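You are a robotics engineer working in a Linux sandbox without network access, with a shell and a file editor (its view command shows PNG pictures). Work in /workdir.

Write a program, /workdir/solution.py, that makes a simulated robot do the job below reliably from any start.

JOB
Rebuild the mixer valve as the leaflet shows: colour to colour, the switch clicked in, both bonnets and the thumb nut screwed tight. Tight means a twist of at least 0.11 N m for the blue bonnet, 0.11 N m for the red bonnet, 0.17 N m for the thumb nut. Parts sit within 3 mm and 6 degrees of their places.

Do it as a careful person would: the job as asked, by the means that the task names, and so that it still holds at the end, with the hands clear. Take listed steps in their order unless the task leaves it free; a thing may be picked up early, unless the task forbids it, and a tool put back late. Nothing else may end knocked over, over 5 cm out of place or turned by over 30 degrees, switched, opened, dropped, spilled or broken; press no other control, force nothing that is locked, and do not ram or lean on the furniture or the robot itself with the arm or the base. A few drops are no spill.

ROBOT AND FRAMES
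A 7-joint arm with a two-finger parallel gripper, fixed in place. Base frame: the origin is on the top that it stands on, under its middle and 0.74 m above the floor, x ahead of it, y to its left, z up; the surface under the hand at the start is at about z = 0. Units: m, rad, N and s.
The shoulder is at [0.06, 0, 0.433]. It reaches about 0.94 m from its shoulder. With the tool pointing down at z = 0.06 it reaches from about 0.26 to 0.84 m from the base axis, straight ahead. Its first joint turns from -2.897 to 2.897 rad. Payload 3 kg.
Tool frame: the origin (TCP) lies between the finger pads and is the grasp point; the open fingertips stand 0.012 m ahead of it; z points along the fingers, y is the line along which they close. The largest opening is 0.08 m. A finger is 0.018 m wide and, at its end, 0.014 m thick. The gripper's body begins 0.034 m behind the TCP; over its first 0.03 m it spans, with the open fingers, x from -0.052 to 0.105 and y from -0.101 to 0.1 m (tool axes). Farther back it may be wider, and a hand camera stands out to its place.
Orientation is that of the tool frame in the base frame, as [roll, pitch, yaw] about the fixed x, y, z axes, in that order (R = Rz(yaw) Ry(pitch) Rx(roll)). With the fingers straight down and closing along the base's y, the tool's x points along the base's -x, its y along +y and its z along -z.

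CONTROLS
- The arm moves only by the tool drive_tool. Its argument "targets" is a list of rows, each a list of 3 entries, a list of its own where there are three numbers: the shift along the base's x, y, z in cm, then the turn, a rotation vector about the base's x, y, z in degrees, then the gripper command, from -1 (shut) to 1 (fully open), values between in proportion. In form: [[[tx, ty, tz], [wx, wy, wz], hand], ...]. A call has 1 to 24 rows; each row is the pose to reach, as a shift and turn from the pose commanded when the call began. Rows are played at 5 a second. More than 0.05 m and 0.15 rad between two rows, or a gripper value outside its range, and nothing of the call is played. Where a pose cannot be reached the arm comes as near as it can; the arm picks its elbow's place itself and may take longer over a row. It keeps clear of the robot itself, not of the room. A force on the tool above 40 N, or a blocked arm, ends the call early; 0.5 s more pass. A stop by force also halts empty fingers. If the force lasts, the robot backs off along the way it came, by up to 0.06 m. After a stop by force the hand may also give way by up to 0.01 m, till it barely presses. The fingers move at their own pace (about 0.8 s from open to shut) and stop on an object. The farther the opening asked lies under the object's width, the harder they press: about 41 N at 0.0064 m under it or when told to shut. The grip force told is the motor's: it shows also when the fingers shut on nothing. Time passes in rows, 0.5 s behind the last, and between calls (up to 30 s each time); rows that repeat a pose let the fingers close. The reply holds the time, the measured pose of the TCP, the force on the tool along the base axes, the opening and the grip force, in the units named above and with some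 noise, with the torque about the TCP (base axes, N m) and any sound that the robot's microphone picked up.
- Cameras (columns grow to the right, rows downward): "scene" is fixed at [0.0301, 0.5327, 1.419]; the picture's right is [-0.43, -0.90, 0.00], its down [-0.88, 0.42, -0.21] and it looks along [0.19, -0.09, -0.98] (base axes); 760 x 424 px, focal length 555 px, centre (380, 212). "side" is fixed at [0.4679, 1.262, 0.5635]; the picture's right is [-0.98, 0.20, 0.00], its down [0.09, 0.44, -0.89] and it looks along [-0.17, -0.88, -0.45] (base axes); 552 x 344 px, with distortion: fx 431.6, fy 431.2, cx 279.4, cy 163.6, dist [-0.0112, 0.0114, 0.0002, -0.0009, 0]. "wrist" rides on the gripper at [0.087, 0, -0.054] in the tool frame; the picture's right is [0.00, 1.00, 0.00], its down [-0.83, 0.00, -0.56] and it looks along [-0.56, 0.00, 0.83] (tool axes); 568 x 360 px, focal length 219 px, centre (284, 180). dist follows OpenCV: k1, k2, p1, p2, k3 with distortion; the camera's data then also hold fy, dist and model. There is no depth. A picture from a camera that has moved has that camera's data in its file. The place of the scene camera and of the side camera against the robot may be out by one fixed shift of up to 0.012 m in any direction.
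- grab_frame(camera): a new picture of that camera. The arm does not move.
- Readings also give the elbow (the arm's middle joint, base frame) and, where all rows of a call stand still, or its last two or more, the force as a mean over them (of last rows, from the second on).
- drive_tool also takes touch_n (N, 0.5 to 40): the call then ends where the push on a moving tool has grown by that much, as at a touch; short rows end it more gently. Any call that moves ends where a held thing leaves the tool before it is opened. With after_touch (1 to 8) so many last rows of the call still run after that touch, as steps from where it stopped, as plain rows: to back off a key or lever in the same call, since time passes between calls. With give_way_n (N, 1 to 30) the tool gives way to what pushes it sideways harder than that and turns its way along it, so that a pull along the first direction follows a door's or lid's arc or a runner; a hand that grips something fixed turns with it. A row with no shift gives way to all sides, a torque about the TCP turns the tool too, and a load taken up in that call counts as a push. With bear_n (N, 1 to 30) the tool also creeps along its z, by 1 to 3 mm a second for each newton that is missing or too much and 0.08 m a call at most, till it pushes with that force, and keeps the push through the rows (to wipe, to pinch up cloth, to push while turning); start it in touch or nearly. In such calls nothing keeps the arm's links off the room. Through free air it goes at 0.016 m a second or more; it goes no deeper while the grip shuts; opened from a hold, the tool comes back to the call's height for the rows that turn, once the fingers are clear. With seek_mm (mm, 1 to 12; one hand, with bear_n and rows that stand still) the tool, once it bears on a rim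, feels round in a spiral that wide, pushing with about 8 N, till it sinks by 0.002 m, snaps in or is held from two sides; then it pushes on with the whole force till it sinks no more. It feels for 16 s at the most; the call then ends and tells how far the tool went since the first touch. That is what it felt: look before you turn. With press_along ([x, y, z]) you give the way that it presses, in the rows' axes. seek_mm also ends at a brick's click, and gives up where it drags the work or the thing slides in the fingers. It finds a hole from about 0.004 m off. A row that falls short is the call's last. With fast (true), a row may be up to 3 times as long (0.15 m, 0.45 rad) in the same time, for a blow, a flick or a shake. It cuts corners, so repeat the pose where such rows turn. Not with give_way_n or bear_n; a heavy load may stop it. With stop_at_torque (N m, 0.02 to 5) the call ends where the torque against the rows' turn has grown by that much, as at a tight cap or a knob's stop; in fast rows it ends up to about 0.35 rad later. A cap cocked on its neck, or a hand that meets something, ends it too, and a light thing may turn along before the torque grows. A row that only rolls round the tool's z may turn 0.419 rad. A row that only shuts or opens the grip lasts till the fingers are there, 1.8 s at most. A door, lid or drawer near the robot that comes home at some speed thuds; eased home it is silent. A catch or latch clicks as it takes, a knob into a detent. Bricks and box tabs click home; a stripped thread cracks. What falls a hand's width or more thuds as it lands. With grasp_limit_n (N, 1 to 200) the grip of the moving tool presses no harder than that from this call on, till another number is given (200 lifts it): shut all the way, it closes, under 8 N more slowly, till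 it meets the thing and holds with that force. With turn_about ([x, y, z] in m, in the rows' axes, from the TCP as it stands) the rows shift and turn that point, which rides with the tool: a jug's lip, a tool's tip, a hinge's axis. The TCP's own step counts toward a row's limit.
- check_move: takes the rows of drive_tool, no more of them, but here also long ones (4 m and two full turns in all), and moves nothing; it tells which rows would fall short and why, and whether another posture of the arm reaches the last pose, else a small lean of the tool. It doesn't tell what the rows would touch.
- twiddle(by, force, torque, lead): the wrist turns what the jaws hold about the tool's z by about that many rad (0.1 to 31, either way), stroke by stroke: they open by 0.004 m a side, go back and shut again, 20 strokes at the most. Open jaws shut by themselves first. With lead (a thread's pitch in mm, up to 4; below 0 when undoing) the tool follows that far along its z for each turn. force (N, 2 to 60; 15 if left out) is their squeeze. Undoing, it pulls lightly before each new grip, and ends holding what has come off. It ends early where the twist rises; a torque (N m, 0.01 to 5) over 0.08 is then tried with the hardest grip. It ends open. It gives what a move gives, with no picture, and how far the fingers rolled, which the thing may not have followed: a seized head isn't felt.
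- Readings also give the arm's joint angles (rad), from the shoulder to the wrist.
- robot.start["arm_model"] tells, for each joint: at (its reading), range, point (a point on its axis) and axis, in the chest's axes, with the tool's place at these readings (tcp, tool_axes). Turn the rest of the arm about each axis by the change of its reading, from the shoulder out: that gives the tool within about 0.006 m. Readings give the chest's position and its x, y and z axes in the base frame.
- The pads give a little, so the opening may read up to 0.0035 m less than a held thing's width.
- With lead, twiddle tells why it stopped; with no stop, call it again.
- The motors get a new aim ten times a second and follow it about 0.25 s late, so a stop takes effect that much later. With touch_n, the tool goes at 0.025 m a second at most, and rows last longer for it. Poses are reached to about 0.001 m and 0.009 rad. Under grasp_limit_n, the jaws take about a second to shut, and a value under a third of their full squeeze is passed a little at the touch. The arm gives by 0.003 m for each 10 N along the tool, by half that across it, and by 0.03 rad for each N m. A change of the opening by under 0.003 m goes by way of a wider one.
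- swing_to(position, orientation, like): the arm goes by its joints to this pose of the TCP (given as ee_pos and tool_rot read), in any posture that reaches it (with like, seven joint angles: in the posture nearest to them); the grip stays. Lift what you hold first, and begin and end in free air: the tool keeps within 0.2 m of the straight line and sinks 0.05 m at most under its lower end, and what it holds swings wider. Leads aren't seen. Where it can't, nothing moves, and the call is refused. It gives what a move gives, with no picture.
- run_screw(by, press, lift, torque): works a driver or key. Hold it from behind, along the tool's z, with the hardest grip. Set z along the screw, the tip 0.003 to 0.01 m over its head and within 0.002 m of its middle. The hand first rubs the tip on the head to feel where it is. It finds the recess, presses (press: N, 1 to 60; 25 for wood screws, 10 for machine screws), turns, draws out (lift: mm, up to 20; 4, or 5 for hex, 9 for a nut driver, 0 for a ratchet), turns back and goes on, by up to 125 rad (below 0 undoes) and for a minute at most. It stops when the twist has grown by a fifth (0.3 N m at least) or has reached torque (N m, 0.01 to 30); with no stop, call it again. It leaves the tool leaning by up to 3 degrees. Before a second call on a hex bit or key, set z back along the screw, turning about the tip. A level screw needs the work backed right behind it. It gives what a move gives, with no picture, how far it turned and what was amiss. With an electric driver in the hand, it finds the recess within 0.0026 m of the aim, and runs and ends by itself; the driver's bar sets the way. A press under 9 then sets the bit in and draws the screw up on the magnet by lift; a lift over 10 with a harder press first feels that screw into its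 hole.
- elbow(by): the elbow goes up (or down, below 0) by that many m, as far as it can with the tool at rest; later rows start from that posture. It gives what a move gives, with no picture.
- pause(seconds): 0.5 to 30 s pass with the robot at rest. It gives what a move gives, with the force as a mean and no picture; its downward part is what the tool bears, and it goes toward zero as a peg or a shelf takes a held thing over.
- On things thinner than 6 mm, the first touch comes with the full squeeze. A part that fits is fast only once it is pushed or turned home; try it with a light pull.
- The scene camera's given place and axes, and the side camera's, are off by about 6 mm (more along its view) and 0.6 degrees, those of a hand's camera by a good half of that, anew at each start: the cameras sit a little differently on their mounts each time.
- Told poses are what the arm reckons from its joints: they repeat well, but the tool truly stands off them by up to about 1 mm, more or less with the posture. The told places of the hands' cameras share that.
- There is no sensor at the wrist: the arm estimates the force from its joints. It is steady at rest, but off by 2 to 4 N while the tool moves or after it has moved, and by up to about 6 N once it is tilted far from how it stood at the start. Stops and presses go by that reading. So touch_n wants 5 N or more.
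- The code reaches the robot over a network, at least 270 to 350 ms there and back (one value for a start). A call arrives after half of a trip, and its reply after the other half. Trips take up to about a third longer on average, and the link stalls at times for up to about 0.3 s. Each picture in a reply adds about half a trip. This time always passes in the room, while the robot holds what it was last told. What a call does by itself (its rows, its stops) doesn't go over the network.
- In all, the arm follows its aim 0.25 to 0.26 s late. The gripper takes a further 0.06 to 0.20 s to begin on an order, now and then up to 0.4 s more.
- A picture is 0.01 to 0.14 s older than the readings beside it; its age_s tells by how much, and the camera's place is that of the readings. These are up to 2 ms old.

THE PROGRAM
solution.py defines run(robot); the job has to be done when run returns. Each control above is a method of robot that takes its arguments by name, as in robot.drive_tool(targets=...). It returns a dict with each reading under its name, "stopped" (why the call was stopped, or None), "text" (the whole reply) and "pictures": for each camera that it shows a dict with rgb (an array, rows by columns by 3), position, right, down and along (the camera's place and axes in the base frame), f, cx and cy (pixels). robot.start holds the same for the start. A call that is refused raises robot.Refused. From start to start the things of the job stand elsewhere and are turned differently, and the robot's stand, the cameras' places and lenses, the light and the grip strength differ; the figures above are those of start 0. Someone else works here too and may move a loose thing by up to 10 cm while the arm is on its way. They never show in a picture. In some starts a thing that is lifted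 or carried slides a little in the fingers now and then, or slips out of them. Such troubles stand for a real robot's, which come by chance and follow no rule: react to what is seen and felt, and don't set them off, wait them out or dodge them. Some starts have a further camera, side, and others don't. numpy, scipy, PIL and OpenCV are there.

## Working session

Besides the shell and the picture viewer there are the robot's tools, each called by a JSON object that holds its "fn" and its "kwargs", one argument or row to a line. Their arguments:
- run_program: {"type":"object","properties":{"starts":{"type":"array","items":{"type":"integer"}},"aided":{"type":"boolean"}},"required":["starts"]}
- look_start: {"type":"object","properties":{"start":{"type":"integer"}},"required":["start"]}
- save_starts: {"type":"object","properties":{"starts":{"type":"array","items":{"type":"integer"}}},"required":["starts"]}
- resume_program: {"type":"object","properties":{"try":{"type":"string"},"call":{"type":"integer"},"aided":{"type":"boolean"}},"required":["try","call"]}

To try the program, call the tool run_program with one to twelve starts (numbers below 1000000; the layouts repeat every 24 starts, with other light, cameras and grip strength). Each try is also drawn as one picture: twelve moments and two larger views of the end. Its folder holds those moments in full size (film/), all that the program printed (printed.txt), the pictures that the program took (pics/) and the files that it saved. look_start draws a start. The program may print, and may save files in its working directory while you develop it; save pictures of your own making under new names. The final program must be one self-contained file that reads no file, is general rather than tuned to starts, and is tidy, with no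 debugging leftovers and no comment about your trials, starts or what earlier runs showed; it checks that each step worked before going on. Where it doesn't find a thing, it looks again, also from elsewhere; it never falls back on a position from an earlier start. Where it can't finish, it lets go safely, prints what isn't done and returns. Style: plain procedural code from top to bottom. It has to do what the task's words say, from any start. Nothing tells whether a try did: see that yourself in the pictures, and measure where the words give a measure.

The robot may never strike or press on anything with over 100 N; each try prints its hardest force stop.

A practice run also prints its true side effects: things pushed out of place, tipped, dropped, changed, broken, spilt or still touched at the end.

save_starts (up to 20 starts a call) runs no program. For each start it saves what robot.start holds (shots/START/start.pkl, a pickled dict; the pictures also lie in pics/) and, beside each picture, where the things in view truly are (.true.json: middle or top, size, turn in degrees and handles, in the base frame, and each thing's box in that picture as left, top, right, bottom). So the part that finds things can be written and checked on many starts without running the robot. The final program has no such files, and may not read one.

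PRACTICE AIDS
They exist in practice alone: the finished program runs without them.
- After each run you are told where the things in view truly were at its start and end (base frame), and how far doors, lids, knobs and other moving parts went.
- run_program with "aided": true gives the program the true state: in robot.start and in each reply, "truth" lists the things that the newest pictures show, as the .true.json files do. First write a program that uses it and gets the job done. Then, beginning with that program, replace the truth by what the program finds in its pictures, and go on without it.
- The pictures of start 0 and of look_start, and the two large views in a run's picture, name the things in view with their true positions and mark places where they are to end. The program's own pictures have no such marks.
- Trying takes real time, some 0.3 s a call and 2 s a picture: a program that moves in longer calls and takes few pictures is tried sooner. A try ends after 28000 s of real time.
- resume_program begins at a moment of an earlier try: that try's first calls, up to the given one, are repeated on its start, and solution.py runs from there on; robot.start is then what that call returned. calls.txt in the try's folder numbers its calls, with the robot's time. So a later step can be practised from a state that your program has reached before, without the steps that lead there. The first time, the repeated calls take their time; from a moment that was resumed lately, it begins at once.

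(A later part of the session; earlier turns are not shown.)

```bash
cd /workdir; cat src/5_survey.py src/6_grasp.py
```

```text
# ---------------------------------------------------------------- finding the parts

def behind_leaflet(points, margin):
    x, y, _ = carry(inverse(W.leaflet.pose), points).T
    return (np.abs(x) < LEAFLET_HALF + margin) & (y > -margin)


def bench_cells(around, half_x, half_y, step):
    """Points of the bench, in a box along the valve's axes, at which a part may stand within reach."""
    grid = np.stack(np.meshgrid(np.arange(-half_x, half_x + 1, step), np.arange(-half_y, half_y + 1, step), [10]), -1)
    cells = carry(pose(*around[:2], 0, yaw_of(W.valve.pose)), grid.reshape(-1, 3))
    taken = behind_leaflet(cells, 13)
    for thing in W.stand[:1] + W.fixtures:
        taken |= distance_to(thing.shape, carry(inverse(thing.pose), cells)) < 7
    return cells[~taken & (span(cells) < 900)]


def valve_cells(step):
    """Points over the valve's top and over its foot, where a fallen part may lie."""
    faces = [box(-36, 36, -142, 20, 10, 10)] + [box(x, x + 24, -48, 28, 16 - DECK, 16 - DECK) for x in (-60, 36)]
    return carry(W.valve.pose, np.unique(skin(faces, step), axis=0))


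def ground_under(point):
    """The point under another on the bench, on the valve's top or on its foot."""
    x, y, z = carry(inverse(W.valve.pose), point)
    return np.r_[point[:2], DECK if z > -15 else 6.0 * (distance_to(VALVE_FOOT, np.array([[x, y, 3 - DECK]]))[0] < 0)]


def height_over_ground(shape, T):
    hull = carry(T, skin(shape, 3))
    return hull[:, 2].min() - ground_under(hull.mean(0))[2]


def worth(view, cells):
    """How well a view shows the cells, from 0 to 1."""
    camera = camera_of(view)
    depth = np.maximum(carry(inverse(camera), cells)[:, 2], 1)
    value = np.clip(view.f / depth * 3 - 1.3, 0, 1) * np.clip(unit(camera[:3, 3] - cells)[:, 2] * 5 - 2.4, 0, 1)
    value *= in_picture(view, project(view, cells), 18)
    value[value > 0] *= ~out_of_sight(view, cells[value > 0], W.stand + W.fixtures + W.fitted)
    return value


def survey(cells, times=2.0, distances=(280,), most=10):
    """Take pictures that together show each cell well, so many times over."""
    spots = [cells[0]]
    while (gaps := np.linalg.norm(cells[:, None] - spots, axis=2).min(1)).max() > 105:
        spots.append(cells[gaps.argmax()])
    T = np.array([aim(spot, bearing(spot) + np.pi + turn, lean, distance) for spot in spots + [cells.mean(0)] for distance in distances
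                  for turn in (-1.6, -0.8, 0, 0.8, 1.6, 2.4, 3.2) for lean in (0.1, 0.55)])
    Q, reached = postures(T)
    T, Q = T[reached], Q[reached]
    free = clearance(T, Q, hand_points(W.opening), all_things()) > 25
    free &= T[:, 2, 3] > 80
    T, Q = T[free], Q[free]
    shown = np.array([worth(SimpleNamespace(**{**vars(W.view), "tool": t, "told": t @ MOUNT}), cells) for t in T])
    wanted, chosen = np.full(len(cells), times), []
    while len(T) and len(chosen) < most:
        gain = np.minimum(shown, wanted) @ (0.3 + (wanted > times - 0.5))
        if gain.max() < 0.006 * len(cells) + 0.1:
            break
        chosen.append(gain.argmax())
        wanted = np.maximum(wanted - shown[chosen[-1]], 0)
        shown[np.linalg.norm((T @ MOUNT)[:, :3, 3] - (T[chosen[-1]] @ MOUNT)[:3, 3], axis=1) < 70] *= 0.1
    views = []
    while chosen:
        k = chosen.pop(np.abs((Q[chosen] - W.joints) * [2, 2, 1, 1, 1, 1, 1]).sum(1).argmin())
        try:
            travel(T[k], Q[k])
        except NoWay:
            continue
        views.append(look())
    return views


def busy_places(views, cells, most):
    """The places under the cells above which all the pictures show something, the clearest first."""
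    levels = np.array([cells + UP * z for z in (-2, 7, 19)])
    total, weights = np.zeros(levels.shape[:2]), np.full(levels.shape[:2], 0.15)
    for view in views:
        busy = np.maximum(np.linalg.norm(view.edges, axis=2), np.maximum(colours(view).red, colours(view).blue) * 0.6)
        busy = cv2.GaussianBlur(busy, (0, 0), 4 * view.f / camera_of(view)[2, 3])
        for k, points in enumerate(levels):
            weight = worth(view, points)
            total[k] += weight * np.log(0.01 + sample(busy, project(view, points)[:, None])[:, 0])
            weights[k] += weight
    score = ((total + 0.15 * np.log(0.01)) / weights).max(0)
    places = []
    while len(places) < most and score.max() > np.log(0.15):
        near = np.linalg.norm(cells - cells[score.argmax()], axis=1)
        places.append(cells[score.argmax()] - UP * 10)
        score[near < 20] = -9
    return places


def search(views, shape, poses, shifts, things):
    """Of the poses, each moved by each of the shifts, the one whose outline lies best on the pictures' edges."""
    best = (-1.0, poses[0])
    for T in poses:
        total, count = np.zeros(len(shifts)), 8
        for view in views:
            points, normals = seen_edges(view, shape, T, things, 3.0)
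            if len(points):
                middle = carry(T, points.mean(0))
                moves = (project(view, middle + shifts) - project(view, middle)).astype(np.float32)
                found = sample(view.edges, project(view, points, T).astype(np.float32) + moves[:, None])
                total += found.reshape(len(shifts), -1) @ np.c_[normals[:, 0] ** 2 - normals[:, 1] ** 2, 2 * normals.prod(1)].ravel()
                count += len(points)
        if total.max() / count > best[0]:
            best = (total.max() / count, shifted(T, shifts[total.argmax()]))
    return best


def outline_score(views, shape, T):
    """How well a shape's outline lies on the pictures' edges; stretches in front of known things count for less."""
    shares = [sample(view.unknown, project(view, skin(shape, 4), T)[None]).mean() for view in views]
    return search(views, shape, [T], np.zeros((1, 3)), W.fixtures + W.fitted)[0] / (0.35 + 0.65 * np.mean(shares or 1))


def disc_of_shifts(radius, step):
    ticks = np.arange(-int(radius / step), int(radius / step) + 1) * step
    grid = np.stack(np.meshgrid(ticks, ticks, [0]), -1).reshape(-1, 3)
    return grid[np.linalg.norm(grid, axis=1) <= radius]


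def pixels_at(view, pixels):
    return sample(view.rgb, np.clip(pixels, 0, np.array(view.rgb.shape[1::-1]) - 1)).reshape(-1, 3) + 4


def rings_round(view, shape, T, inner, outer):
    """Pixels on copies of a shape's outline in a picture, scaled from inner to outer."""
    corners = cv2.convexHull(project(view, skin(shape, 6), T).astype(np.float32))[:, 0]
    return corners.mean(0) + (corners - corners.mean(0)) * np.linspace(inner, outer, 6)[:, None, None]


def tint_of(view, shape, T):
    """A shape's red, blue and brightness against the bench's (logs), how hollow and how mottled its top looks,
    how unlike the bench its surroundings are, and how far they are from white."""
    inside, around = (pixels_at(view, rings_round(view, shape, T, *scales)) for scales in ((0.1, 0.8), (1.5, 2.2)))
    colour, bench, hollow, mottled = np.log(inside.mean(0)), np.log(np.median(around, 0)), 0.0, 0.0
    if is_round(shape) and stands(T):
        _, _, _, _, top, radius, _ = max(shape, key=lambda solid: solid[4])
        rings = [pixels_at(view, project(view, skin([rod(radius * k, top, top)], 1), T)[None]) for k in (0.2, 0.45, 0.7, 0.85)]
        hollow, mottled = np.log(rings[-1].mean() / rings[0].mean()), np.log(np.vstack(rings[:-1])).mean(1).std()
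    return np.r_[colour[[0, 2]] - colour[1] - W.bench_tint, (colour - bench).mean(), hollow, mottled,
                 np.linalg.norm(bench[[0, 2]] - bench[1] - W.bench_tint), np.log(259) - bench.mean()]


def doubt(views, name, T):
    """How unlike the named part the pictures look at that pose; under SURE it is taken to be there."""
    _, tint, slack, outline = LOOKS[name]
    shape, (mottle, leeway) = shape_of(name), MOTTLES.get(name, (0, np.inf))
    *seen, headroom = np.mean([tint_of(view, shape, T) for view in views], 0)
    off = (seen - np.array([*tint[:2], min(tint[2], 0.8 * headroom), tint[3], mottle, 0.03])) / (*slack, leeway, 0.05)
    off[:4] *= min(0.4 + headroom, 1)  # in glare all colours fade
    if not stands(T):  # other faces of it are in the light
        off *= (0.6, 0.6, 0.5, 0, 0, 1)
    if ground_under(T[:3, 3])[2]:  # its surroundings are not the bench
        off *= (0.7, 0.7, 0, 1, 1, 0)
    return off @ off + (10 * max(1 - outline_score(views, shape, T) / outline, 0)) ** 2


def settle(views, shape, T, reaches=(2.5, 1.5, 1), rise=0.4):
    """Fit a part that rests on the bench more exactly."""
    def place(x, view=None):
        return pose(*x[:3]) @ T @ motion(np.r_[0, 0, 0, T[2, :3] * x[3] / LEVER])

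    x, match = fit(views, shape, place, [3, 3, rise, 10], W.fixtures + W.fitted, reaches)
    return place(x), match


def best_views(views, point, most=4):
    values = np.array([worth(view, (ground_under(point) + UP * 15)[None])[0] for view in views])
    return [views[k] for k in np.argsort(-values)[:most] if values[k] > 0.1]


def mark_contrast(views, name, T):
    """How much paler (a log) the pictures show a part's pale patch than its dark one."""
    contrasts = []
    for view in views:
        eye, levels = carry(inverse(T), camera_of(view)[:3, 3]), []
        for patch in MARKS.get(name, ()):
            points = skin(patch, 1)
            points = points[~hidden_by(shape_of(name), points, eye) & ~out_of_sight(view, carry(T, points), W.fixtures)]
            if len(points):
                levels.append(np.log(pixels_at(view, project(view, points, T)[None]).mean()))
        contrasts += [levels[0] - levels[1]] if len(levels) == 2 else []
    return sum(contrasts) / (len(contrasts) + 0.5)


def search_near(views, shape, place, rest):
    """The best score and pose for a shape that rests in a given way near a place."""
    yaws = np.arange(0, 6.2, 0.26) if lies(rest) else [0] if is_round(shape) else np.arange(0, 3.1, 0.26)
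    shifts = disc_of_shifts(min(np.abs(carry(rest, skin(shape, 1e4))[:, :2]).max(), 20) + 6, 2)
    return search(views[:3], shape, [pose(*place, yaw) @ rest for yaw in yaws], shifts, [])


def propped(views, shape, T):
    """The pose of a part that may lean on something, if that fits the pictures clearly better than a level one."""
    middle = pose(*carry(T, [0, 0, height_of(shape) / 2]))

    def place(x, view=None):
        return middle @ nudge(x, range(6)) @ inverse(middle) @ T

    leaning = place(fit(views, shape, place, [3, 3, 3, 20, 20, 10], W.fixtures + W.fitted, (5, 4, 3, 2.5, 1.5, 1))[0])
    return leaning if outline_score(views, shape, leaning) > outline_score(views, shape, T) + 0.05 else T


def search_fallen(views, name, place):
    """The likeliest pose near a place for a part that may have come to rest on any side."""
    shape = shape_of(name)
    found = [search_near(views, shape, place, rest) for rest in rests_of(shape) if rest[2, 2] > -0.5 or name not in EITHER_END_UP]
    poses = [T for score, T in found if score > 0.75 * max(score for score, _ in found) - 0.01]
    poses = [settle(views, shape, T)[0] for T in poses + [turned_round(shape, T) for T in poses if lies(T)]]
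    T = max(poses, key=lambda T: (outline_score(views, shape, T) + 0.3 * mark_contrast(views, name, T)
                                  - 0.04 * height_over_ground(shape, T) ** 2))
    return propped(views, shape, T) if touches(W.valve, T[:3, 3], 30) else T


def blank_out(views, things):
    """Take the fingers and known things out of the pictures' edges, so that no other part is seen in them."""
    for view in views:
        known = np.zeros(view.rgb.shape[:2], np.uint8)
        for shape, T in [(thing.shape, thing.pose) for thing in things] + [(finger_shape(view.width), view.tool)] * view.on_hand:
            for solid in shape:
                points = carry(T, skin([solid], 10))
                points = points[carry(inverse(camera_of(view)), points)[:, 2] > 20]
                if len(points):
                    cv2.fillConvexPoly(known, cv2.convexHull(project(view, points).round().astype(np.int32)), 1)
        view.unknown = 1 - cv2.dilate(known, np.ones((5, 5), np.uint8)).astype(np.float32)
        view.edges = view.edges * view.unknown[..., None]


def clutter(view, shape, T):
    """The share of a shape's surroundings that a picture shows as neither the bench nor a known thing."""
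    ring = rings_round(view, shape, T, 1.3, 2.0)
    logs = np.log(pixels_at(view, ring))
    return np.mean((np.linalg.norm(logs[:, [0, 2]] - logs[:, 1:2] - W.bench_tint, axis=1) > 0.25) * sample(view.unknown, ring).ravel())


def suspicion(views, name, T):
    """Added doubt about a lost part where the fingers found nothing, where such an outline was from the start,
    amid clutter, or not level with the bench."""
    shape = shape_of(name)
    before, now = (outline_score(shown, shape, T) for shown in (best_views(W.first_views, T[:3, 3]), views))
    more = 4 * sum(apart(T, tried) < 35 for tried in W.failed) + (7 * max(before, 0) / max(now, 0.1)) ** 2
    if touches(W.valve, T[:3, 3], 30):
        return more + (height_over_ground(shape, T) / 2) ** 2
    return more + (np.mean([clutter(view, shape, T) for view in views]) / 0.08) ** 2 + (height_over_ground(shape, T) / 0.7) ** 2


def identify(views, place, names, fallen):
    """Guesses at what stands near a place, or has fallen there: (doubt, part)."""
    near, rough, guesses = best_views(views, place), [], []
    for name in names if near else ():
        T = search_fallen(near, name, place) if fallen else search_near(near, shape_of(name), place, np.eye(4))[1]
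        rough.append((doubt(near, name, T), name, T))
    for unlike, name, T in sorted(rough, key=lambda guess: guess[0])[:3]:
        if unlike < 4 * SURE:
            part = make_thing(name, shape_of(name), settle(near, shape_of(name), T)[0])
            if shown := best_views(views, middle_of(part)):
                unlike = doubt(shown, name, part.pose) + 5 * (len(shown) == 1)
                guesses.append((unlike + (suspicion(shown, name, part.pose) if fallen else 0), part))
    return guesses


def touches(thing, point, margin):
    return distance_to(thing.shape, carry(inverse(thing.pose), [point]))[0] < margin


def share_out(guesses, wanted):
    """For each wanted part a guess at a spot of its own, or (3 * SURE, None), with the least doubt in all."""
    spots = []
    for unlike, part in sorted(guesses, key=lambda guess: guess[0]):
        shared = [spot for first, spot in spots if touches(first, middle_of(part), 8) or touches(part, middle_of(first), 8)]
        if shared:
            shared[0].setdefault(part.name, (unlike, part))
        else:
            spots.append((part, {part.name: (unlike, part)}))
    table = [[spot.get(name, (3 * SURE, None)) for _, spot in spots + [(None, {})] * len(wanted)] for name in wanted]
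    return [table[i][k] for i, k in zip(*linear_sum_assignment([[unlike for unlike, _ in row] for row in table]))]


def is_possible(part):
    hull = carry(part.pose, part.hull)
    return not (room_round(hull[None], [W.valve] + W.fitted)[0] < -3 or behind_leaflet(hull, -6).any()
                or any(touches(other, middle_of(part), 8) for other in W.loose))


def find_parts(views, cells, wanted, limit=SURE, fallen=False):
    """Add as many as can be found of the wanted parts (a list of names) to the loose ones; gives those still missing."""
    guesses = []
    for place in busy_places(views, cells, 90):
        known = W.loose + [part for unlike, part in guesses if unlike < SURE / 3 and part.name not in SLIGHT]
        if not any(touches(part, place + UP * 13, 7) for part in known):
            guesses += [guess for guess in identify(views, place, set(wanted), fallen) if is_possible(guess[1])]
    found = share_out(guesses, wanted)
    W.loose += [part for unlike, part in found if unlike < limit]
    W.guesses = guesses  # DEV
    for unlike, part in guesses:  # DEV
        part.unlike = unlike  # DEV
    return [name for name, (unlike, _) in zip(wanted, found) if unlike >= limit]


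def open_bench(views, cells):
    """Those of the cells that the pictures show as plain bench, well away from its edges."""
    green, weights = np.zeros(len(cells)), np.full(len(cells), 0.05)
    for view in views:
        weight = worth(view, cells)
        green += weight * sample(colours(view).green, project(view, cells * [1, 1, 0])[:, None])[:, 0]
        weights += weight
    covered = cells[green / weights < 0.5]
    beyond = covered[(cdist(covered, covered) < 40).sum(1) > 14]
    return cells[(cdist(cells, covered).min(1, initial=99) > 25) & (cdist(cells, beyond).min(1, initial=99) > 90)] * [1, 1, 0]


def find_all_parts(views):
    """Look over the bench for all the parts, again from nearer and farther afield while some are missing."""
    middle, W.loose, W.first_views = carry(W.valve.pose, [0, -70, 0]), [], list(views)
    wanted = [name for name in LOOKS for _ in range(LOOKS[name][0])]
    for half_x, half_y, distance, limit, afresh in ((420, 260, 280, SURE / 2, False), (450, 290, 215, SURE, False),
                                                    (560, 380, 250, SURE, True), (440, 260, 190, 2.5 * SURE, True)):
        if wanted:
            fresh = survey(bench_cells(middle, half_x, half_y, 30), distances=(distance,), most=22 if afresh else 14)
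            W.first_views += fresh
            wanted = find_parts(fresh if afresh else W.first_views, bench_cells(middle, half_x, half_y, 4), wanted, limit)
            dev("survey", len(W.first_views), wanted, max((round(p.unlike, 1), p.name) for p in W.loose))
    if wanted:
        raise DeadEnd(f"not to be seen: {', '.join(wanted)}")
    W.bench = open_bench(W.first_views, bench_cells(middle, 480, 350, 15))
    blank_out(W.first_views, W.loose)


# ---------------------------------------------------------------- choosing grasps

GAP = 5.0  # room beside each open finger on the way down
HOVER = 65.0
LEANS = (-0.54, 0.88)  # how far the hand can lean either way with its fingertips at the bench
STYLES = [(0, 0), (-0.3, 0), (0.3, 0), (-0.7, 0), (0.7, 0), (-0.5, -0.8), (0.5, 0.8)]  # see postures


def rate_poses(poses, ways, points, things, part=None, styles=(0.0, 0.0)):
    """Tool poses that are come to from HOVER along their ways, each with its room and ease, the easiest first.

    A part that is to be taken there must pass between the fingers, and have room to come out.
    """
    poses, ways = np.array(poses), np.array(ways)
    Q, reached = postures(poses, style=styles)
    index, room, slack = np.flatnonzero(reached), np.full(len(poses), 12.0), np.full(len(poses), 0.25)
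    for distance in (0, 12, 28, 45, HOVER):
        if not len(index):
            return []
        T = poses[index]
        T[:, :3, 3] += ways[index] * distance
        Q[index], reached = postures(T, Q[index])
        gaps = clearance(T, Q[index], points, things, 12.0)
        if part is not None:
            lifted = carry(part.pose, part.hull) + ways[index, None] * distance
            gaps = np.minimum(gaps, room_round(lifted, W.stand + things, enough=12.0) + 8 * (distance < 20))
            gaps = np.minimum(gaps, 4 * room_round(clouds(T, points), [part], enough=6.0) - 8)
        room[index] = np.minimum(room[index], gaps + distance / 30)
        slack[index] = np.minimum(slack[index], np.abs(Q[index, :, None] - W.joint_range).min((1, 2)))
        index = index[reached][np.argsort(-room[index[reached]])[:160]]
    ease = (np.minimum(room, 8) + 3 * np.minimum(room - 4, 0) + 12 * slack - 3 * np.arccos(np.clip(-poses[:, 2, 2], -1, 1))
            - 0.4 * np.abs(Q - W.joints).max(1) - 2 * np.abs(Q[:, 2]) - 2 * (np.abs(Q[:, 4]) > 1.8))
    return [SimpleNamespace(index=k, pose=poses[k], way=ways[k], room=room[k], ease=ease[k], joints=Q[k])
            for k in index[np.argsort(-ease[index])]]


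def upright_grasps(part):
    """Grasps straight from above, with which a standing part can be fitted."""
    height, width = HOLDS[kind_of(part.name)]
    yaws = np.arange(24) * np.pi / 12 if is_round(part.shape) else (0, np.pi)
    poses = [part.pose @ hand_pose((x, 0, height), yaw) for yaw in yaws for x in ((-11, 11) if part.name == "tile" else (0,))]
    plans = rate_poses(poses, [UP] * len(poses), hand_points(width + 2 * GAP), all_things(but=part), part)
    for plan in plans:
        plan.width, plan.opening, plan.rest = width, width + 2 * GAP, np.eye(4)
    return [plan for plan in plans if plan.room > 4 and plan.ease > 2]


def footing(part):
    """An upright frame under the middle of a resting part, and the part's size along its axes."""
    hull = carry(part.pose, part.hull)
    along = part.pose[:3, 2 if lies(part.pose) else 0]
    frame = pose(*(hull.min(0) + hull.max(0))[:2] / 2, hull[:, 2].min(), np.arctan2(along[1], along[0]))
    return frame, np.ptp(carry(inverse(frame), hull), axis=0)


def off_the_ground(T, part, up=UP):
    """The tool's pose, raised till the fingertips clear what the part rests on."""
    tips = carry(T, [(-9, 0, 12), (9, 0, 12)])
    room = 3.2 if part.pose[2, 3] > DECK - 15 else 1.8
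    return shifted(T, up * max(0, (carry(part.pose, part.hull) @ up).min() + room - (tips @ up).min()))


def slanted_grip(part, frame, size, by_ends, numbers):
    """A grip on a part for numbers from -1 to 1: the tool's pose, its way out, and how poor a hold it is."""
    side, lean, roll, skew, along, aside, depth, steep = numbers[:8]
    yaw, reach = np.pi * (side > 0) + np.pi / 2 * by_ends + 0.5 * skew ** 3, 0 if by_ends else size[0] / 2 - 5
    if is_round(part.shape) and not lies(part.pose):
        yaw, reach = side * 4, 0
    level = max(min(size[2], HOLDS[kind_of(part.name)][0] + 2) - 7, 11) if stands(part.pose) else size[2] / 2 - 1
    T = frame @ hand_pose((along * reach, 0, level), yaw, lean) @ motion([0, 0, 0, 0.22 * roll ** 3, 0, 0])
    T = off_the_ground(T @ pose(5 * aside * stands(part.pose), 0, -4 - 4 * depth), part)
    poor = 3 * abs(roll) ** 3 + 3 * abs(skew) ** 3 + 1.5 * aside ** 2 + depth ** 2 + (along * reach / 20) ** 2 + by_ends
    return T, unit(UP * (1 + steep) - T[:3, 2] * (1 - steep)), poor


def slanted_grasps(part):
    """Grasps with which to take a part out of an awkward place, bred from random ones."""
    chance, found = np.random.default_rng(1), []
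    frame, size = footing(part)
    width = HOLDS[kind_of(part.name)][1] if stands(part.pose) else size[1]
    kinds = [(False, width, 2 * GAP), (True, size[0], 2 * GAP), (False, width, 4.5 * GAP)]
    for by_ends, across, more in kinds[:1 if is_round(part.shape) and not lies(part.pose) else 3]:
        numbers = chance.uniform(-1, 1, (2400, 10))
        for spread in (0.3, 0.2, 0.1, 0.05, 0) * bool(across < 60):
            poses, ways, poor = zip(*(slanted_grip(part, frame, size, by_ends, row) for row in numbers))
            plans = rate_poses(poses, ways, hand_points(across + more), all_things(but=part), part, numbers[:, 8:] ** 3)
            for plan in plans:
                plan.width, plan.opening, plan.rest = across, across + more, resting(part.shape, part.pose)
                plan.ease -= poor[plan.index]
            plans = sorted(plans, key=lambda plan: -plan.ease)[:20]
            if not plans:
                break
            found += plans
            best = numbers[[plan.index for plan in plans]]
            numbers = np.vstack([best, np.clip(chance.normal(np.repeat(best, 7, 0), spread), -1, 1)])
        if any(plan.room > 5.5 for plan in found):
            break
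    return sorted((plan for plan in found if plan.room > 1.5), key=lambda plan: -plan.ease)


def tipping_grasps(part):
    """Leaning grasps across a fallen part's middle; leaning the other way turns it a quarter turn toward upright."""
    (frame, size), choices, found = footing(part), [], []
    count = 12 if is_round(part.shape) and not lies(part.pose) else 4
    for k, lean in itertools.product(range(count), LEANS):
        T = frame @ hand_pose((0, 0, size[2] / 2), 2 * np.pi * k / count, lean) @ pose(0, 0, -9)
        turn = motion([0, 0, 0, *T[:3, 1] * -np.sign(lean) * np.pi / 2])
        if (width := size[1 - k % 2]) < 60:
            choices.append((off_the_ground(off_the_ground(T, part), part, turn[2, :3]), resting(part.shape, turn @ part.pose), width))
    for T, rest, width in choices:
        if rest[2, 2] > max(other[2, 2] for _, other, _ in choices) - 0.5:
            poses, ways = [T] * len(STYLES), [unit(UP - 2 * T[:3, 2])] * len(STYLES)
            for plan in rate_poses(poses, ways, hand_points(width + 2 * GAP), all_things(but=part), part, STYLES)[:1]:
                plan.width, plan.opening, plan.rest = width, width + 2 * GAP, rest
                found.append(plan)
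    return sorted((plan for plan in found if plan.room > 3), key=lambda plan: -plan.ease)


def useful_grasps(part):
    """Grasps with which a part can be fitted, or stood up if it has fallen."""
    if stands(part.pose):
        return upright_grasps(part)
    if part.name in EITHER_END_UP and not tipping_grasps(part):
        part.pose = turned_round(part.shape, part.pose)
    return tipping_grasps(part)


def any_grasps(part):
    return useful_grasps(part) or slanted_grasps(part)
```

```bash
cd /workdir; cat src/7_take.py src/8_fit.py src/9_run.py; echo -------; cat dev/final.py; echo -------; cat dev/b1.py; echo ------; cat tools/devlib.py
```

```text
# ---------------------------------------------------------------- taking and putting down

def without(things, thing):
    return [other for other in things if other is not thing]


def still_there(part, view):
    """Fit a loose part anew near where it was last seen; False if the picture doesn't show it there."""
    _, T = search([view], part.shape, [part.pose], disc_of_shifts(5, 1), all_things(but=part))
    T, match = settle([view], part.shape, T, rise=0.1)
    unlike = doubt([view], part.name, T)
    dev("  there", part.name, (T - part.pose)[:3, 3].round(2), "match %.2f doubt %.1f" % (match, unlike))
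    if unlike > 3 * SURE:
        return False
    part.pose = T
    return True


def squared(part, grip):
    """A part's pose in the tool's frame after the flat pads have shut on it."""
    closing = grip[1, :3]
    keep = (1, 1, 0) if is_round(part.shape) and abs(closing[2]) < 0.7 else np.abs(closing) == np.abs(closing).max()
    grip = motion(np.r_[0, 0, 0, np.cross(grip[:3, :3] @ unit(closing * keep), [0, 1, 0])]) @ grip
    return pose(0, -carry(grip, [0, 0, height_of(part.shape) / 2])[1]) @ grip


def measure_in_hand(view, spread):
    """Fit the held part's pose in the fingers, within the spread of shifts along the tool's axes."""
    def place(x, view):
        return view.tool @ nudge(x, range(3)) @ W.grip

    x, match = fit([view], W.held.shape, place, spread, all_things(), (2.5, 1.5, 1, 1), 0.7)
    W.grip = nudge(x, range(3)) @ W.grip
    dev("  in hand", x, "match %.2f" % match, "foot", W.grip[:3, 3], "axis", W.grip[:2, 2] * 100)


def lose(part, why):
    W.loose = without(W.loose, part)
    W.lost.append(part)
    raise Trouble(f"the {part.name} {why}")


def approach(plans):
    """Go over a part by the first of the plans that is unlike those that failed, and give that plan."""
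    def failures(plan):
        return sum(apart(plan.pose, T) < 10 and np.linalg.norm(turn_between(plan.pose, T)) < 0.4 for T in W.failed)

    for _ in range(4):
        plan = min(plans, key=failures)
        W.failed.append(plan.pose)
        set_fingers(plan.opening)
        try:
            travel(shifted(plan.pose, plan.way * HOVER), plan.joints)
            return plan
        except NoWay as refusal:
            last = refusal
    raise last


def take(part, plans):
    """Shut the fingers on a loose part."""
    plan = approach(plans)
    grip, above = inverse(part.pose) @ plan.pose, look()
    if not still_there(part, above):
        lose(part, "is no longer where it was")
    goal, W.way_out = part.pose @ grip, plan.way * HOVER
    if move(shifted(goal, plan.way * 25), 15, touch_n=12) or move(goal, 5, touch_n=10):
        lose(part, "is not free for the fingers")
    part.pose, match = settle([above, look()], part.shape, part.pose, (1.5, 1, 1), 0.15)
    dev("  between", (inverse(W.tool) @ part.pose @ grip)[:3, 3].round(2), "z %.2f match %.2f" % (part.pose[2, 3], match))
    set_fingers(0)
    dev("  shut", W.width, W.reply["grip_force"], W.force)
    if not (plan.width - 4 if stands(part.pose) else 3) < W.width < plan.width + 2:
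        set_fingers(plan.opening)
        lose(part, "was not between the fingers")
    view = look()
    W.held, W.grip, W.rest = part, squared(part, inverse(view.tool) @ part.pose), plan.rest
    W.taken_at = W.reply["time_s"]  # DEV
    W.loose = without(W.loose, part)
    W.failed.pop()
    measure_in_hand(view, (0.7, 1, 0.1))


def let_go(room=3.0):
    part, W.held = W.held, None
    part.pose = W.tool @ W.grip
    set_fingers(W.width + 1 + 2 * room)
    return part


def free_spots(blocked):
    """Places on the open bench within easy reach and well away from a blocked part, the best first."""
    spots = W.bench[(span(W.bench) > 370) & (span(W.bench) < 680)]
    room = np.minimum(room_round(spots[:, None] + UP * 10, W.loose, enough=60.0) + 45,
                      room_round(spots[:, None] + UP * [[30], [60], [90]], W.stand + W.fixtures, enough=105.0))
    room += room_round(spots[:, None], [blocked] if blocked else [], enough=150.0)
    detour = np.linalg.norm(spots - W.tool[:3, 3], axis=1) + 2 * np.abs(span(spots) - 520)
    return spots[np.argsort(detour / 15 - room)]


def landing_pose():
    """The tool's pose that rests the held part over the origin, short by the few degrees that the hand can't lean."""
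    level = W.rest @ inverse(W.grip)
    for short in np.arange(0, 0.21, 0.03):
        T = motion([0, 0, 0, *level[:3, 1] * -np.sign(level[2, 0]) * short]) @ level
        T = shifted(T, -UP * carry(T @ W.grip, W.held.hull)[:, 2].min())
        if carry(T, skin(PALM, 1e4))[:, 2].min() > 3:
            break
    return T


def plan_putting_down(blocked):
    """Where and how to put the held part down so that it can be taken up well: the hand's plan and the part's pose."""
    part, landing = W.held, landing_pose()
    for spot in free_spots(blocked)[:120:4]:
        places = np.array([pose(*spot[:2], 0.0, yaw) for yaw in np.arange(16) * np.pi / 8])
        poses = places @ landing
        for plan in rate_poses(poses, unit(3 * UP - poses[:, :3, 2]), hand_points(W.width + 12), all_things())[:5]:
            W.held, part.pose = None, places[plan.index] @ W.rest
            good = plan.room > 3 and useful_grasps(part)
            W.held = part
            if good:
                return plan, part.pose
    raise Trouble(f"there is no free spot for the {part.name}")


def put_down(blocked=None, sure=True):
    """Put the held part on a free spot of the bench, by touch; unless it is sure to rest as planned, it counts as lost."""
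    plan, T = plan_putting_down(blocked)
    hover, bench = shifted(plan.pose, plan.way * HOVER * 0.6), W.bench
    W.bench = bench[np.linalg.norm(bench - T[:3, 3], axis=1) > 60]  # should the way there fail, the next try goes elsewhere
    carry_to(hover, postures([hover], plan.joints)[0][0])
    W.bench = bench
    stopped = move(shifted(plan.pose, UP * 14), 15, touch_n=15) or move(shifted(plan.pose, -UP * 1.5), 2, touch_n=10)
    dev("  down", bool(stopped), (W.tool - plan.pose)[:3, 3].round(2), W.force)
    part = let_go(GAP)
    part.pose = T
    (W.loose if sure else W.lost).append(part)
    move(shifted(W.tool, plan.way * HOVER), 15)


def find_again(around):
    """Look for the lost parts on the bench near a point, on the valve, then farther afield; also for neighbours
    that they may have knocked."""
    for half, distance, times, limit in ((120, 200, 3, 0.5), (0, 170, 3, 1), (250, 230, 2, 1), (600, 260, 2, 1), (220, 180, 3, 1.7), (0, 150, 4, 2.5)):
        if not half and not touches(W.valve, around, 220):
            continue
        coarse, fine = (bench_cells(around, half, half, step) if half else valve_cells(step) for step in (25, 4))
        views = survey(coarse, times, (distance,), 16)
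        knocked = [part for part in W.loose if len(shown := best_views(views, part.pose[:3, 3])) > 1
                   and doubt(shown, part.name, part.pose) > 2 * SURE]
        W.loose = [part for part in W.loose if not any(part is other for other in knocked)]
        W.lost, count = W.lost + knocked, len(W.loose)
        blank_out(views, [W.valve if half else make_thing("marks", VALVE_MARKS + VALVE_STUD, W.valve.pose)] + W.fitted + W.loose)
        missing = find_parts(views, fine, [part.name for part in W.lost], limit * SURE, fallen=True)
        dev("  found", [(p.name, p.pose[:3, 3], p.pose[:3, 2], round(p.unlike, 1)) for p in W.loose[count:]], "knocked", [p.name for p in knocked], "missing", missing, [(round(u, 1), p.name, p.pose[:3, 3].round(), p.pose[:3, 2]) for u, p in sorted(W.guesses, key=lambda g: g[0])[:4]])
        sought, W.lost = W.lost, []
        for part in reversed(sought):
            if part.name in missing:
                missing.remove(part.name)
                (W.loose if any(part is other for other in knocked) else W.lost).append(part)
        if not W.lost:
            return
    raise DeadEnd(f"the {W.lost[0].name} is not to be found")


def in_the_way(part):
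    """The loose parts that keep the hand from a part, the worst first."""
    loose, W.loose = W.loose, []
    plans = any_grasps(part)
    W.loose = loose
    if not plans:
        return []
    hand = np.vstack([carry(shifted(plans[0].pose, plans[0].way * k), hand_points(plans[0].opening)) for k in (0, 20, 40)])
    rooms = [(room_round(hand[None], [other])[0], other) for other in without(loose, part)]
    return [other for room, other in sorted(rooms, key=lambda pair: pair[0]) if room < 30]


def restage(part):
    """Stand a part up or put it in a better place, or else move a neighbour that is in the way."""
    other, plans = part, any_grasps(part)
    for neighbour in [] if plans else in_the_way(part):
        if plans := any_grasps(neighbour):
            other = neighbour
            break
    if not plans:
        raise Trouble(f"the {part.name} can't be reached")
    dev("restage", other.name, [(round(p.room, 1), round(p.ease, 1), p.joints.round(2), p.pose[:3, 2].round(2), p.rest[:3, 2]) for p in plans[:1]])
    standing = stands(other.pose)
    take(other, plans)
    put_down(None if other is part else part, standing)
    if W.lost:
        find_again(other.pose[:3, 3])


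def fetch(name):
    """End with such a part held for fitting, after standing it up or in a better place if need be."""
    for _ in range(8):
        parts = sorted((part for part in W.loose if part.name == name), key=lambda part: abs(span(part.pose[:3, 3]) - 500))
        if not parts:
            raise DeadEnd(f"no {name} is to be seen")
        for part in parts:
            if stands(part.pose) and (plans := upright_grasps(part)):
                return take(part, plans)
        restage(parts[0])
    raise Trouble(f"the {name} can't be taken")


# ---------------------------------------------------------------- fitting

def step_for(name, at, enter, end, rest=None, pitch=0.0, torque=0.0):
    """A part, its place on the valve, the heights of its foot as it enters, as it ends and as it is first let go,
    and its thread's pitch and the twist that makes it tight."""
    return SimpleNamespace(name=name, at=at, enter=enter, end=end, rest=end if rest is None else rest, pitch=pitch, torque=torque)


STEPS = ([step_for("switch", SWITCH_SOCKET, 7, 0)]
         + [step_for("sleeve", at, 10.6, 0) for at in NECK.values()]
         + [step_for("piston", at, 30, 0, 22) for at in NECK.values()]
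         + [step_for("spring", at, 30, 18, 21) for at in NECK.values()]
         + [step_for(f"{colour} bonnet", at, 36, 3, 10, 2.0, 0.11) for colour, at in NECK.items()]
         + [step_for("core", at, 8, 0) for at in RING.values()]
         + [step_for("tube", at, 30, 8) for at in RING.values()]
         + [step_for(f"{colour} coil", at, 46, 8) for colour, at in RING.items()]
         + [step_for("yoke", (0, 0), 44, 28), step_for("nut", (0, 0), 54, 45, 52, 1.25, 0.17), step_for("tile", TILE_SOCKET, 8, 0)])


def seats_of(step):
    """The poses in the valve's frame that a part may end in."""
    yaws = np.arange(12) * np.pi / 6 if is_round(shape_of(step.name)) else np.array([0, np.pi]) + np.pi / 2 * (step.name == "switch")
    return [pose(*step.at, step.end, yaw) for yaw in yaws]


def valve_from_here(view, more=()):
    """The valve's pose as this picture shows it, which takes out the arm's error in this posture."""
    def place(x, view=None):
        return W.valve.pose @ nudge(x, (0, 1, 2, 5))

    screens = W.fitted + list(more) + ([make_thing("held", W.held.shape, view.tool @ W.grip)] if W.held else [])
    x, match = fit([view], VALVE_MARKS + VALVE_BLOCK, place, [1, 1, 0.1, 0.3], screens, (3, 2, 1.3, 1), 1.0, VALVE_STUD)
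    dev("  valve", x.round(2), "match %.2f" % match)
    W.clarity = match
    return place(x)


def bring_over(step):
    """Carry the held part over its place; gives the pose in the valve's frame that it is to end in."""
    part, seats = W.held, seats_of(step)
    poses = [shifted(W.valve.pose @ seat @ inverse(W.grip), UP * (step.rest - step.end)) for seat in seats]
    W.held = None
    plans = rate_poses(poses, [UP] * len(poses), hand_points(W.width + 7), all_things())
    W.held = part
    if step.torque:  # the wrist should have room to start the thread before the fingers first open
        plans.sort(key=lambda plan: 2.5 * (plan.joints[6] > -0.7) - plan.ease)
    dev("  plans", [(p.index, round(p.room, 1), round(p.ease, 1)) for p in plans[:4]])
    if not plans:
        raise Trouble(f"the arm can't hold the {part.name} over its place")
    hover = shifted(plans[0].pose, UP * (step.enter - step.rest + 16))
    carry_to(hover, postures([hover], plans[0].joints)[0][0])
    return seats[plans[0].index]


def lower(step, seat):
    """Line the held part up by sight and let it down by touch; tells whether it went in."""
    view = look()
    measure_in_hand(view, (0.1, 0.3, 0.7))
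    home = shifted(valve_from_here(view) @ seat @ inverse(W.grip), -UP * step.end)
    lowest = step.rest - 6
    if step.rest > step.end and not step.torque:  # the part is let fall into the sleeve, and the fingers stay above that
        lowest = max(lowest, step.enter + 13 - W.grip[2, 3])
    if step.name == "switch":  # a stop by force can pull it out of its catch again
        lowest = 2.5
    inside, W.way_out = min(max(step.rest, lowest) + 3, step.enter - 1.2), UP * HOVER
    move(shifted(home, UP * (step.enter + 4)), 6, touch_n=12)
    for feel in (True, True, False):
        stopped = move(shifted(home, UP * lowest), 1.5, touch_n=10)
        dev("  lower", step.name, bool(stopped), W.tool[:3, :3].T @ (W.tool - home)[:3, 3] * [1, 1, -1], W.force)
        if feel and (W.tool - home)[2, 3] > inside:
            move(W.aim, rest=3, bear_n=8, seek_mm=4)
            dev("  seek", W.tool[:3, :3].T @ (W.tool - home)[:3, 3] * [1, 1, -1], W.force, W.reply["stopped"])
            home[:2, 3] = W.tool[:2, 3]
        if step.torque and (W.tool - home)[2, 3] < step.rest - 3.5:  # its thread is not where it should be
            break
        if (W.tool - home)[2, 3] <= inside:
            return True
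    move(shifted(home, UP * (step.enter + 16)), 6)
    return False


def click_in():
    """Push the switch on till its catch is heard to take."""
    start = W.aim
    for depth in np.arange(2, 12, 1.0):
        if not W.clicked:
            move(shifted(start, -UP * depth), 1, rest=1)
    dev("  click", W.clicked, (W.aim - start)[2, 3], W.force)
    if not W.clicked:
        raise Trouble("the switch did not click in")


def twist_rises(torque):
    """Turn the screwed part on with the full grip; tells whether the twist rose by that torque."""
    start, opening = W.aim, W.opening
    set_fingers(0)
    grip = W.reply["grip_force"]  # DEV
    stopped = move(start @ pose(yaw=0.6), stop_at_torque=torque)
    dev("  twist %.2f" % torque, "torque" in str(stopped), "at %.2f" % np.linalg.norm(turn_between(start, W.tool)), "grip", grip)
    set_fingers(opening)
    move(start)
    return "torque" in str(stopped)


def screw_tight(step):
    """Turn the held part down its thread; tells whether it has been felt twice to be tight."""
    touched = W.tool
    note(W.robot.pause(seconds=0.8))
    dev("  eased", (W.tool - touched)[:3, 3], W.force)
    move(touched, 1.5, rest=1)  # the hand eases off after a touch, which lifts the part from its thread
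    dev("  back", (W.tool - touched)[:3, 3], W.force)
    part, W.held = W.held, None
    part.pose, width = W.tool @ W.grip, W.width
    top, turned, whole = W.tool[2, 3], 0.0, (step.rest - step.end) / step.pitch * 2 * np.pi
    for turn in [2.5] + [10] * 7:
        stopped = note(W.robot.twiddle(by=turn, force=15, torque=step.torque + 0.04, lead=step.pitch))
        turned += abs(W.reply["fingers rolled"])
        gone = "nothing" in str(stopped) or W.width < width - 5
        set_fingers(HOLDS[kind_of(step.name)][1] + 14)
        if gone:
            lose(part, "came off its thread")
        look()
        dev("  twiddle", str(stopped)[:12], W.tool[:2, 3] - part.pose[:2, 3], "down %.2f" % (top - W.tool[2, 3]), "turned %.1f" % turned, "q7 %.2f" % W.joints[6])
        height = top - min(turned, 0.75 * whole) * step.pitch / 2 / np.pi
        yaw = yaw_of(W.tool) + np.clip(W.joints[6] + 0.5, -2.5, 2.5)  # leaves the wrist room both ways
        move(hand_pose((*part.pose[:2, 3], height), yaw))
        if stopped or turned > whole:
            if ("torque" in str(stopped)) + sum(twist_rises(step.torque + more) for more in (0.14, 0.08, 0.04)) > 1:
                return True
    return False


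def shows_seated(view, step, seat):
    """Whether a picture shows the step's part upright and right down in its place."""
    shape = shape_of(step.name)
    T = valve_from_here(view, [make_thing("part", shape, W.valve.pose @ seat)]) @ seat
    x, match = fit([view], shape, lambda x, _: T @ nudge(x, range(6)), [0.5, 0.5, 2, 3, 3, 1], all_things(), (3, 2, 1.3, 1), 0.7)
    dev("  seat", step.name, x.round(2), "match %.2f" % match)
    return match > np.clip(0.73 * W.clarity, 0.33, 0.48) and x[2] < 4 and np.hypot(*x[3:5]) < 15


def is_seated(step, seat):
    """Look at a part that was let go: from where the hand is, then from straight above and from the side."""
    if shows_seated(look(), step, seat):
        return True
    move(shifted(W.tool, UP * 30), 15)
    top, yaw = carry(W.valve.pose @ seat, [0, 0, 20]), yaw_of(W.tool)
    return any(shows_seated(look_from([aim(top, yaw + turn + more, 0, 175, ray) for more in (0, 0.8, -0.8, 1.6, -1.6)]), step, seat)
               for turn, ray in ((0, (0, -0.66)), (1.5, (0, -0.1))))


def fit_part(step):
    fetch(step.name)
    part, seat = W.held, bring_over(step)
    if not any(lower(step, seat) for _ in range(2)):
        raise Trouble(f"the {step.name} does not go in")
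    if step.name == "switch":
        click_in()
    if not step.torque:
        let_go()
    elif not screw_tight(step):
        raise DeadEnd(f"the {step.name} does not screw tight")
    part.pose = W.valve.pose @ seat
    move(shifted(W.tool, UP * 35), 12)
    if not is_seated(step, seat):
        lose(part, "did not stay in its place")
    W.fitted.append(part)
    move(shifted(W.tool, UP * 30), 15)


# ---------------------------------------------------------------- the job

def begin(robot):
    W.robot, W.mount_error, W.bias, W.opening, W.held, W.clicked = robot, np.eye(4), np.zeros(3), 80.0, None, False
    W.stand = [make_thing("plate", PLATE, np.eye(4), 2), make_thing("column", COLUMN, np.eye(4), 2)]
    W.fixtures, W.fitted, W.loose, W.lost, W.failed = [], [], [], [], []
    W.way_out = np.zeros(3)
    learn_arm(robot.start)
    note(robot.start)


def back_off():
    """Put down what the hand still holds, or else open it and lift it clear."""
    if W.held is not None:
        return put_down(sure=False)
    for _ in range(2):
        set_fingers(max(W.opening, 12))
    move(shifted(W.tool, unit(2 * UP - W.tool[:3, 2]) * 50), 12, touch_n=15)


def persist(action, *arguments):
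    """Try something again and again, each time after clearing up what went wrong."""
    for attempt in range(6):
        try:
            if attempt:
                back_off()
            if W.lost:
                find_again(W.lost[0].pose[:3, 3])
            return action(*arguments)
        except (Trouble, W.robot.Refused) as trouble:
            print("Trouble:", trouble)
            dev("TROUBLE", trouble)
    raise DeadEnd("one step went wrong again and again")


def clear_round_valve():
    """Move those parts away from the valve that would be out of reach once it is built up."""
    finished = [make_thing(step.name, shape_of(step.name), W.valve.pose @ seats_of(step)[0]) for step in STEPS]
    for part in [part for part in W.loose if touches(W.valve, part.pose[:3, 3] + UP * DECK, 115)]:
        loose, W.loose, W.fitted = W.loose, [], finished
        boxed_in = not useful_grasps(part)
        W.loose, W.fitted = loose, []
        if boxed_in and part.name != "switch" and (plans := any_grasps(part)):
            dev("clear", part.name)
            take(part, plans)
            put_down()


def leave():
    """Let go of whatever is held where it can't fall, and lift the hand clear."""
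    try:
        back_off()
    except (Trouble, W.robot.Refused):
        if W.held is not None:
            move(shifted(W.tool, -UP * W.tool[2, 3]), 4, touch_n=10)
            let_go()
        move(shifted(W.tool, UP * 80), 12, touch_n=15)


-------
def run(robot):
    begin(robot)
    try:
        persist(find_all_parts, persist(measure_valve))
        persist(clear_round_valve)
        for step in STEPS:
            persist(fit_part, step)
    except DeadEnd as reason:
        print("Stopped:", reason)
    leave()
    undone = [step.name for step in STEPS[len(W.fitted):]] + ["the switch's click"] * (not W.clicked)
    print("Not done: " + ", ".join(undone) if undone else "The valve is rebuilt.")
-------
def run(robot):
    import sys,traceback; sys.path.insert(0,'/workdir/tools')
    from devlib import Rec,checkpoint,resume,truth_of,show_truth
    robot=Rec(robot); more=resume(W,robot)
    try:
        if more is None:
            begin(robot); persist(find_all_parts, persist(measure_valve)); checkpoint(W,'s',step=-1); more={'step':-1}
        if more['step']<0: persist(clear_round_valve)
        for k in range(max(more['step'],0),18):
            checkpoint(W,str(k),step=k); dev('== STEP',k,STEPS[k].name)
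            persist(fit_part,STEPS[k]); show_truth(W,dev,STEPS[k].name)
        leave(); dev('END',W.clicked); print('done',W.clicked)
    except DeadEnd as e:
        dev('DEAD END',e); print('dead end',e); checkpoint(W,'x',step=-2); leave()
    except Exception:
        dev(traceback.format_exc()); print(traceback.format_exc()[-300:]); checkpoint(W,'x',step=-2)
------
import sys,time,pickle,os,json
import numpy as np
from rec import Rec,slim
np.set_printoptions(precision=2,suppress=True,linewidth=200,legacy='1.25')
def checkpoint(W,tag,**more):
    d={k:v for k,v in vars(W).items() if k not in('robot','guesses','first_views')}; d['view']=slim(W.view); d['reply']={k:v for k,v in W.reply.items() if k!='pictures'}
    if tag=='s': pickle.dump([slim(v) for v in W.first_views],open('first_views.pkl','wb'))
    d['more']=more; d['n']=W.robot.n
    pickle.dump(d,open('ck_%s.pkl'%tag,'wb'))
def resume(W,robot):
    if not os.path.exists('/workdir/tmp/resume.txt'): return None
    d=pickle.load(open(open('/workdir/tmp/resume.txt').read().strip(),'rb'))
    vars(W).update(d); W.first_views=first_views(os.path.dirname(open('/workdir/tmp/resume.txt').read().strip())); W.robot=robot; robot.n=d['n']; return d['more']
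def truth_of(robot):
    t=robot.truth[-1]; return t['things'] if isinstance(t,dict) else t or []
def show_truth(W,dev,name):
    inv=np.linalg.inv(W.valve.pose)
    dev('  truth',[((inv@np.r_[np.array(t['centre'])*1000,1])[:3].round(1),t['tilt']) for t in truth_of(W.robot) if name in t['name'] and t['centre'][2]>0.08])
def first_views(folder):
    sys.path.insert(0,'/workdir'); import solution
    vs=pickle.load(open(folder+'/first_views.pkl','rb'))
    for v in vs: v.rgb=v.rgb.astype(np.float32); v.edges=solution.edge_map(v.rgb,v.grain); v.unknown=np.ones_like(v.rgb[...,0])
    return vs
```

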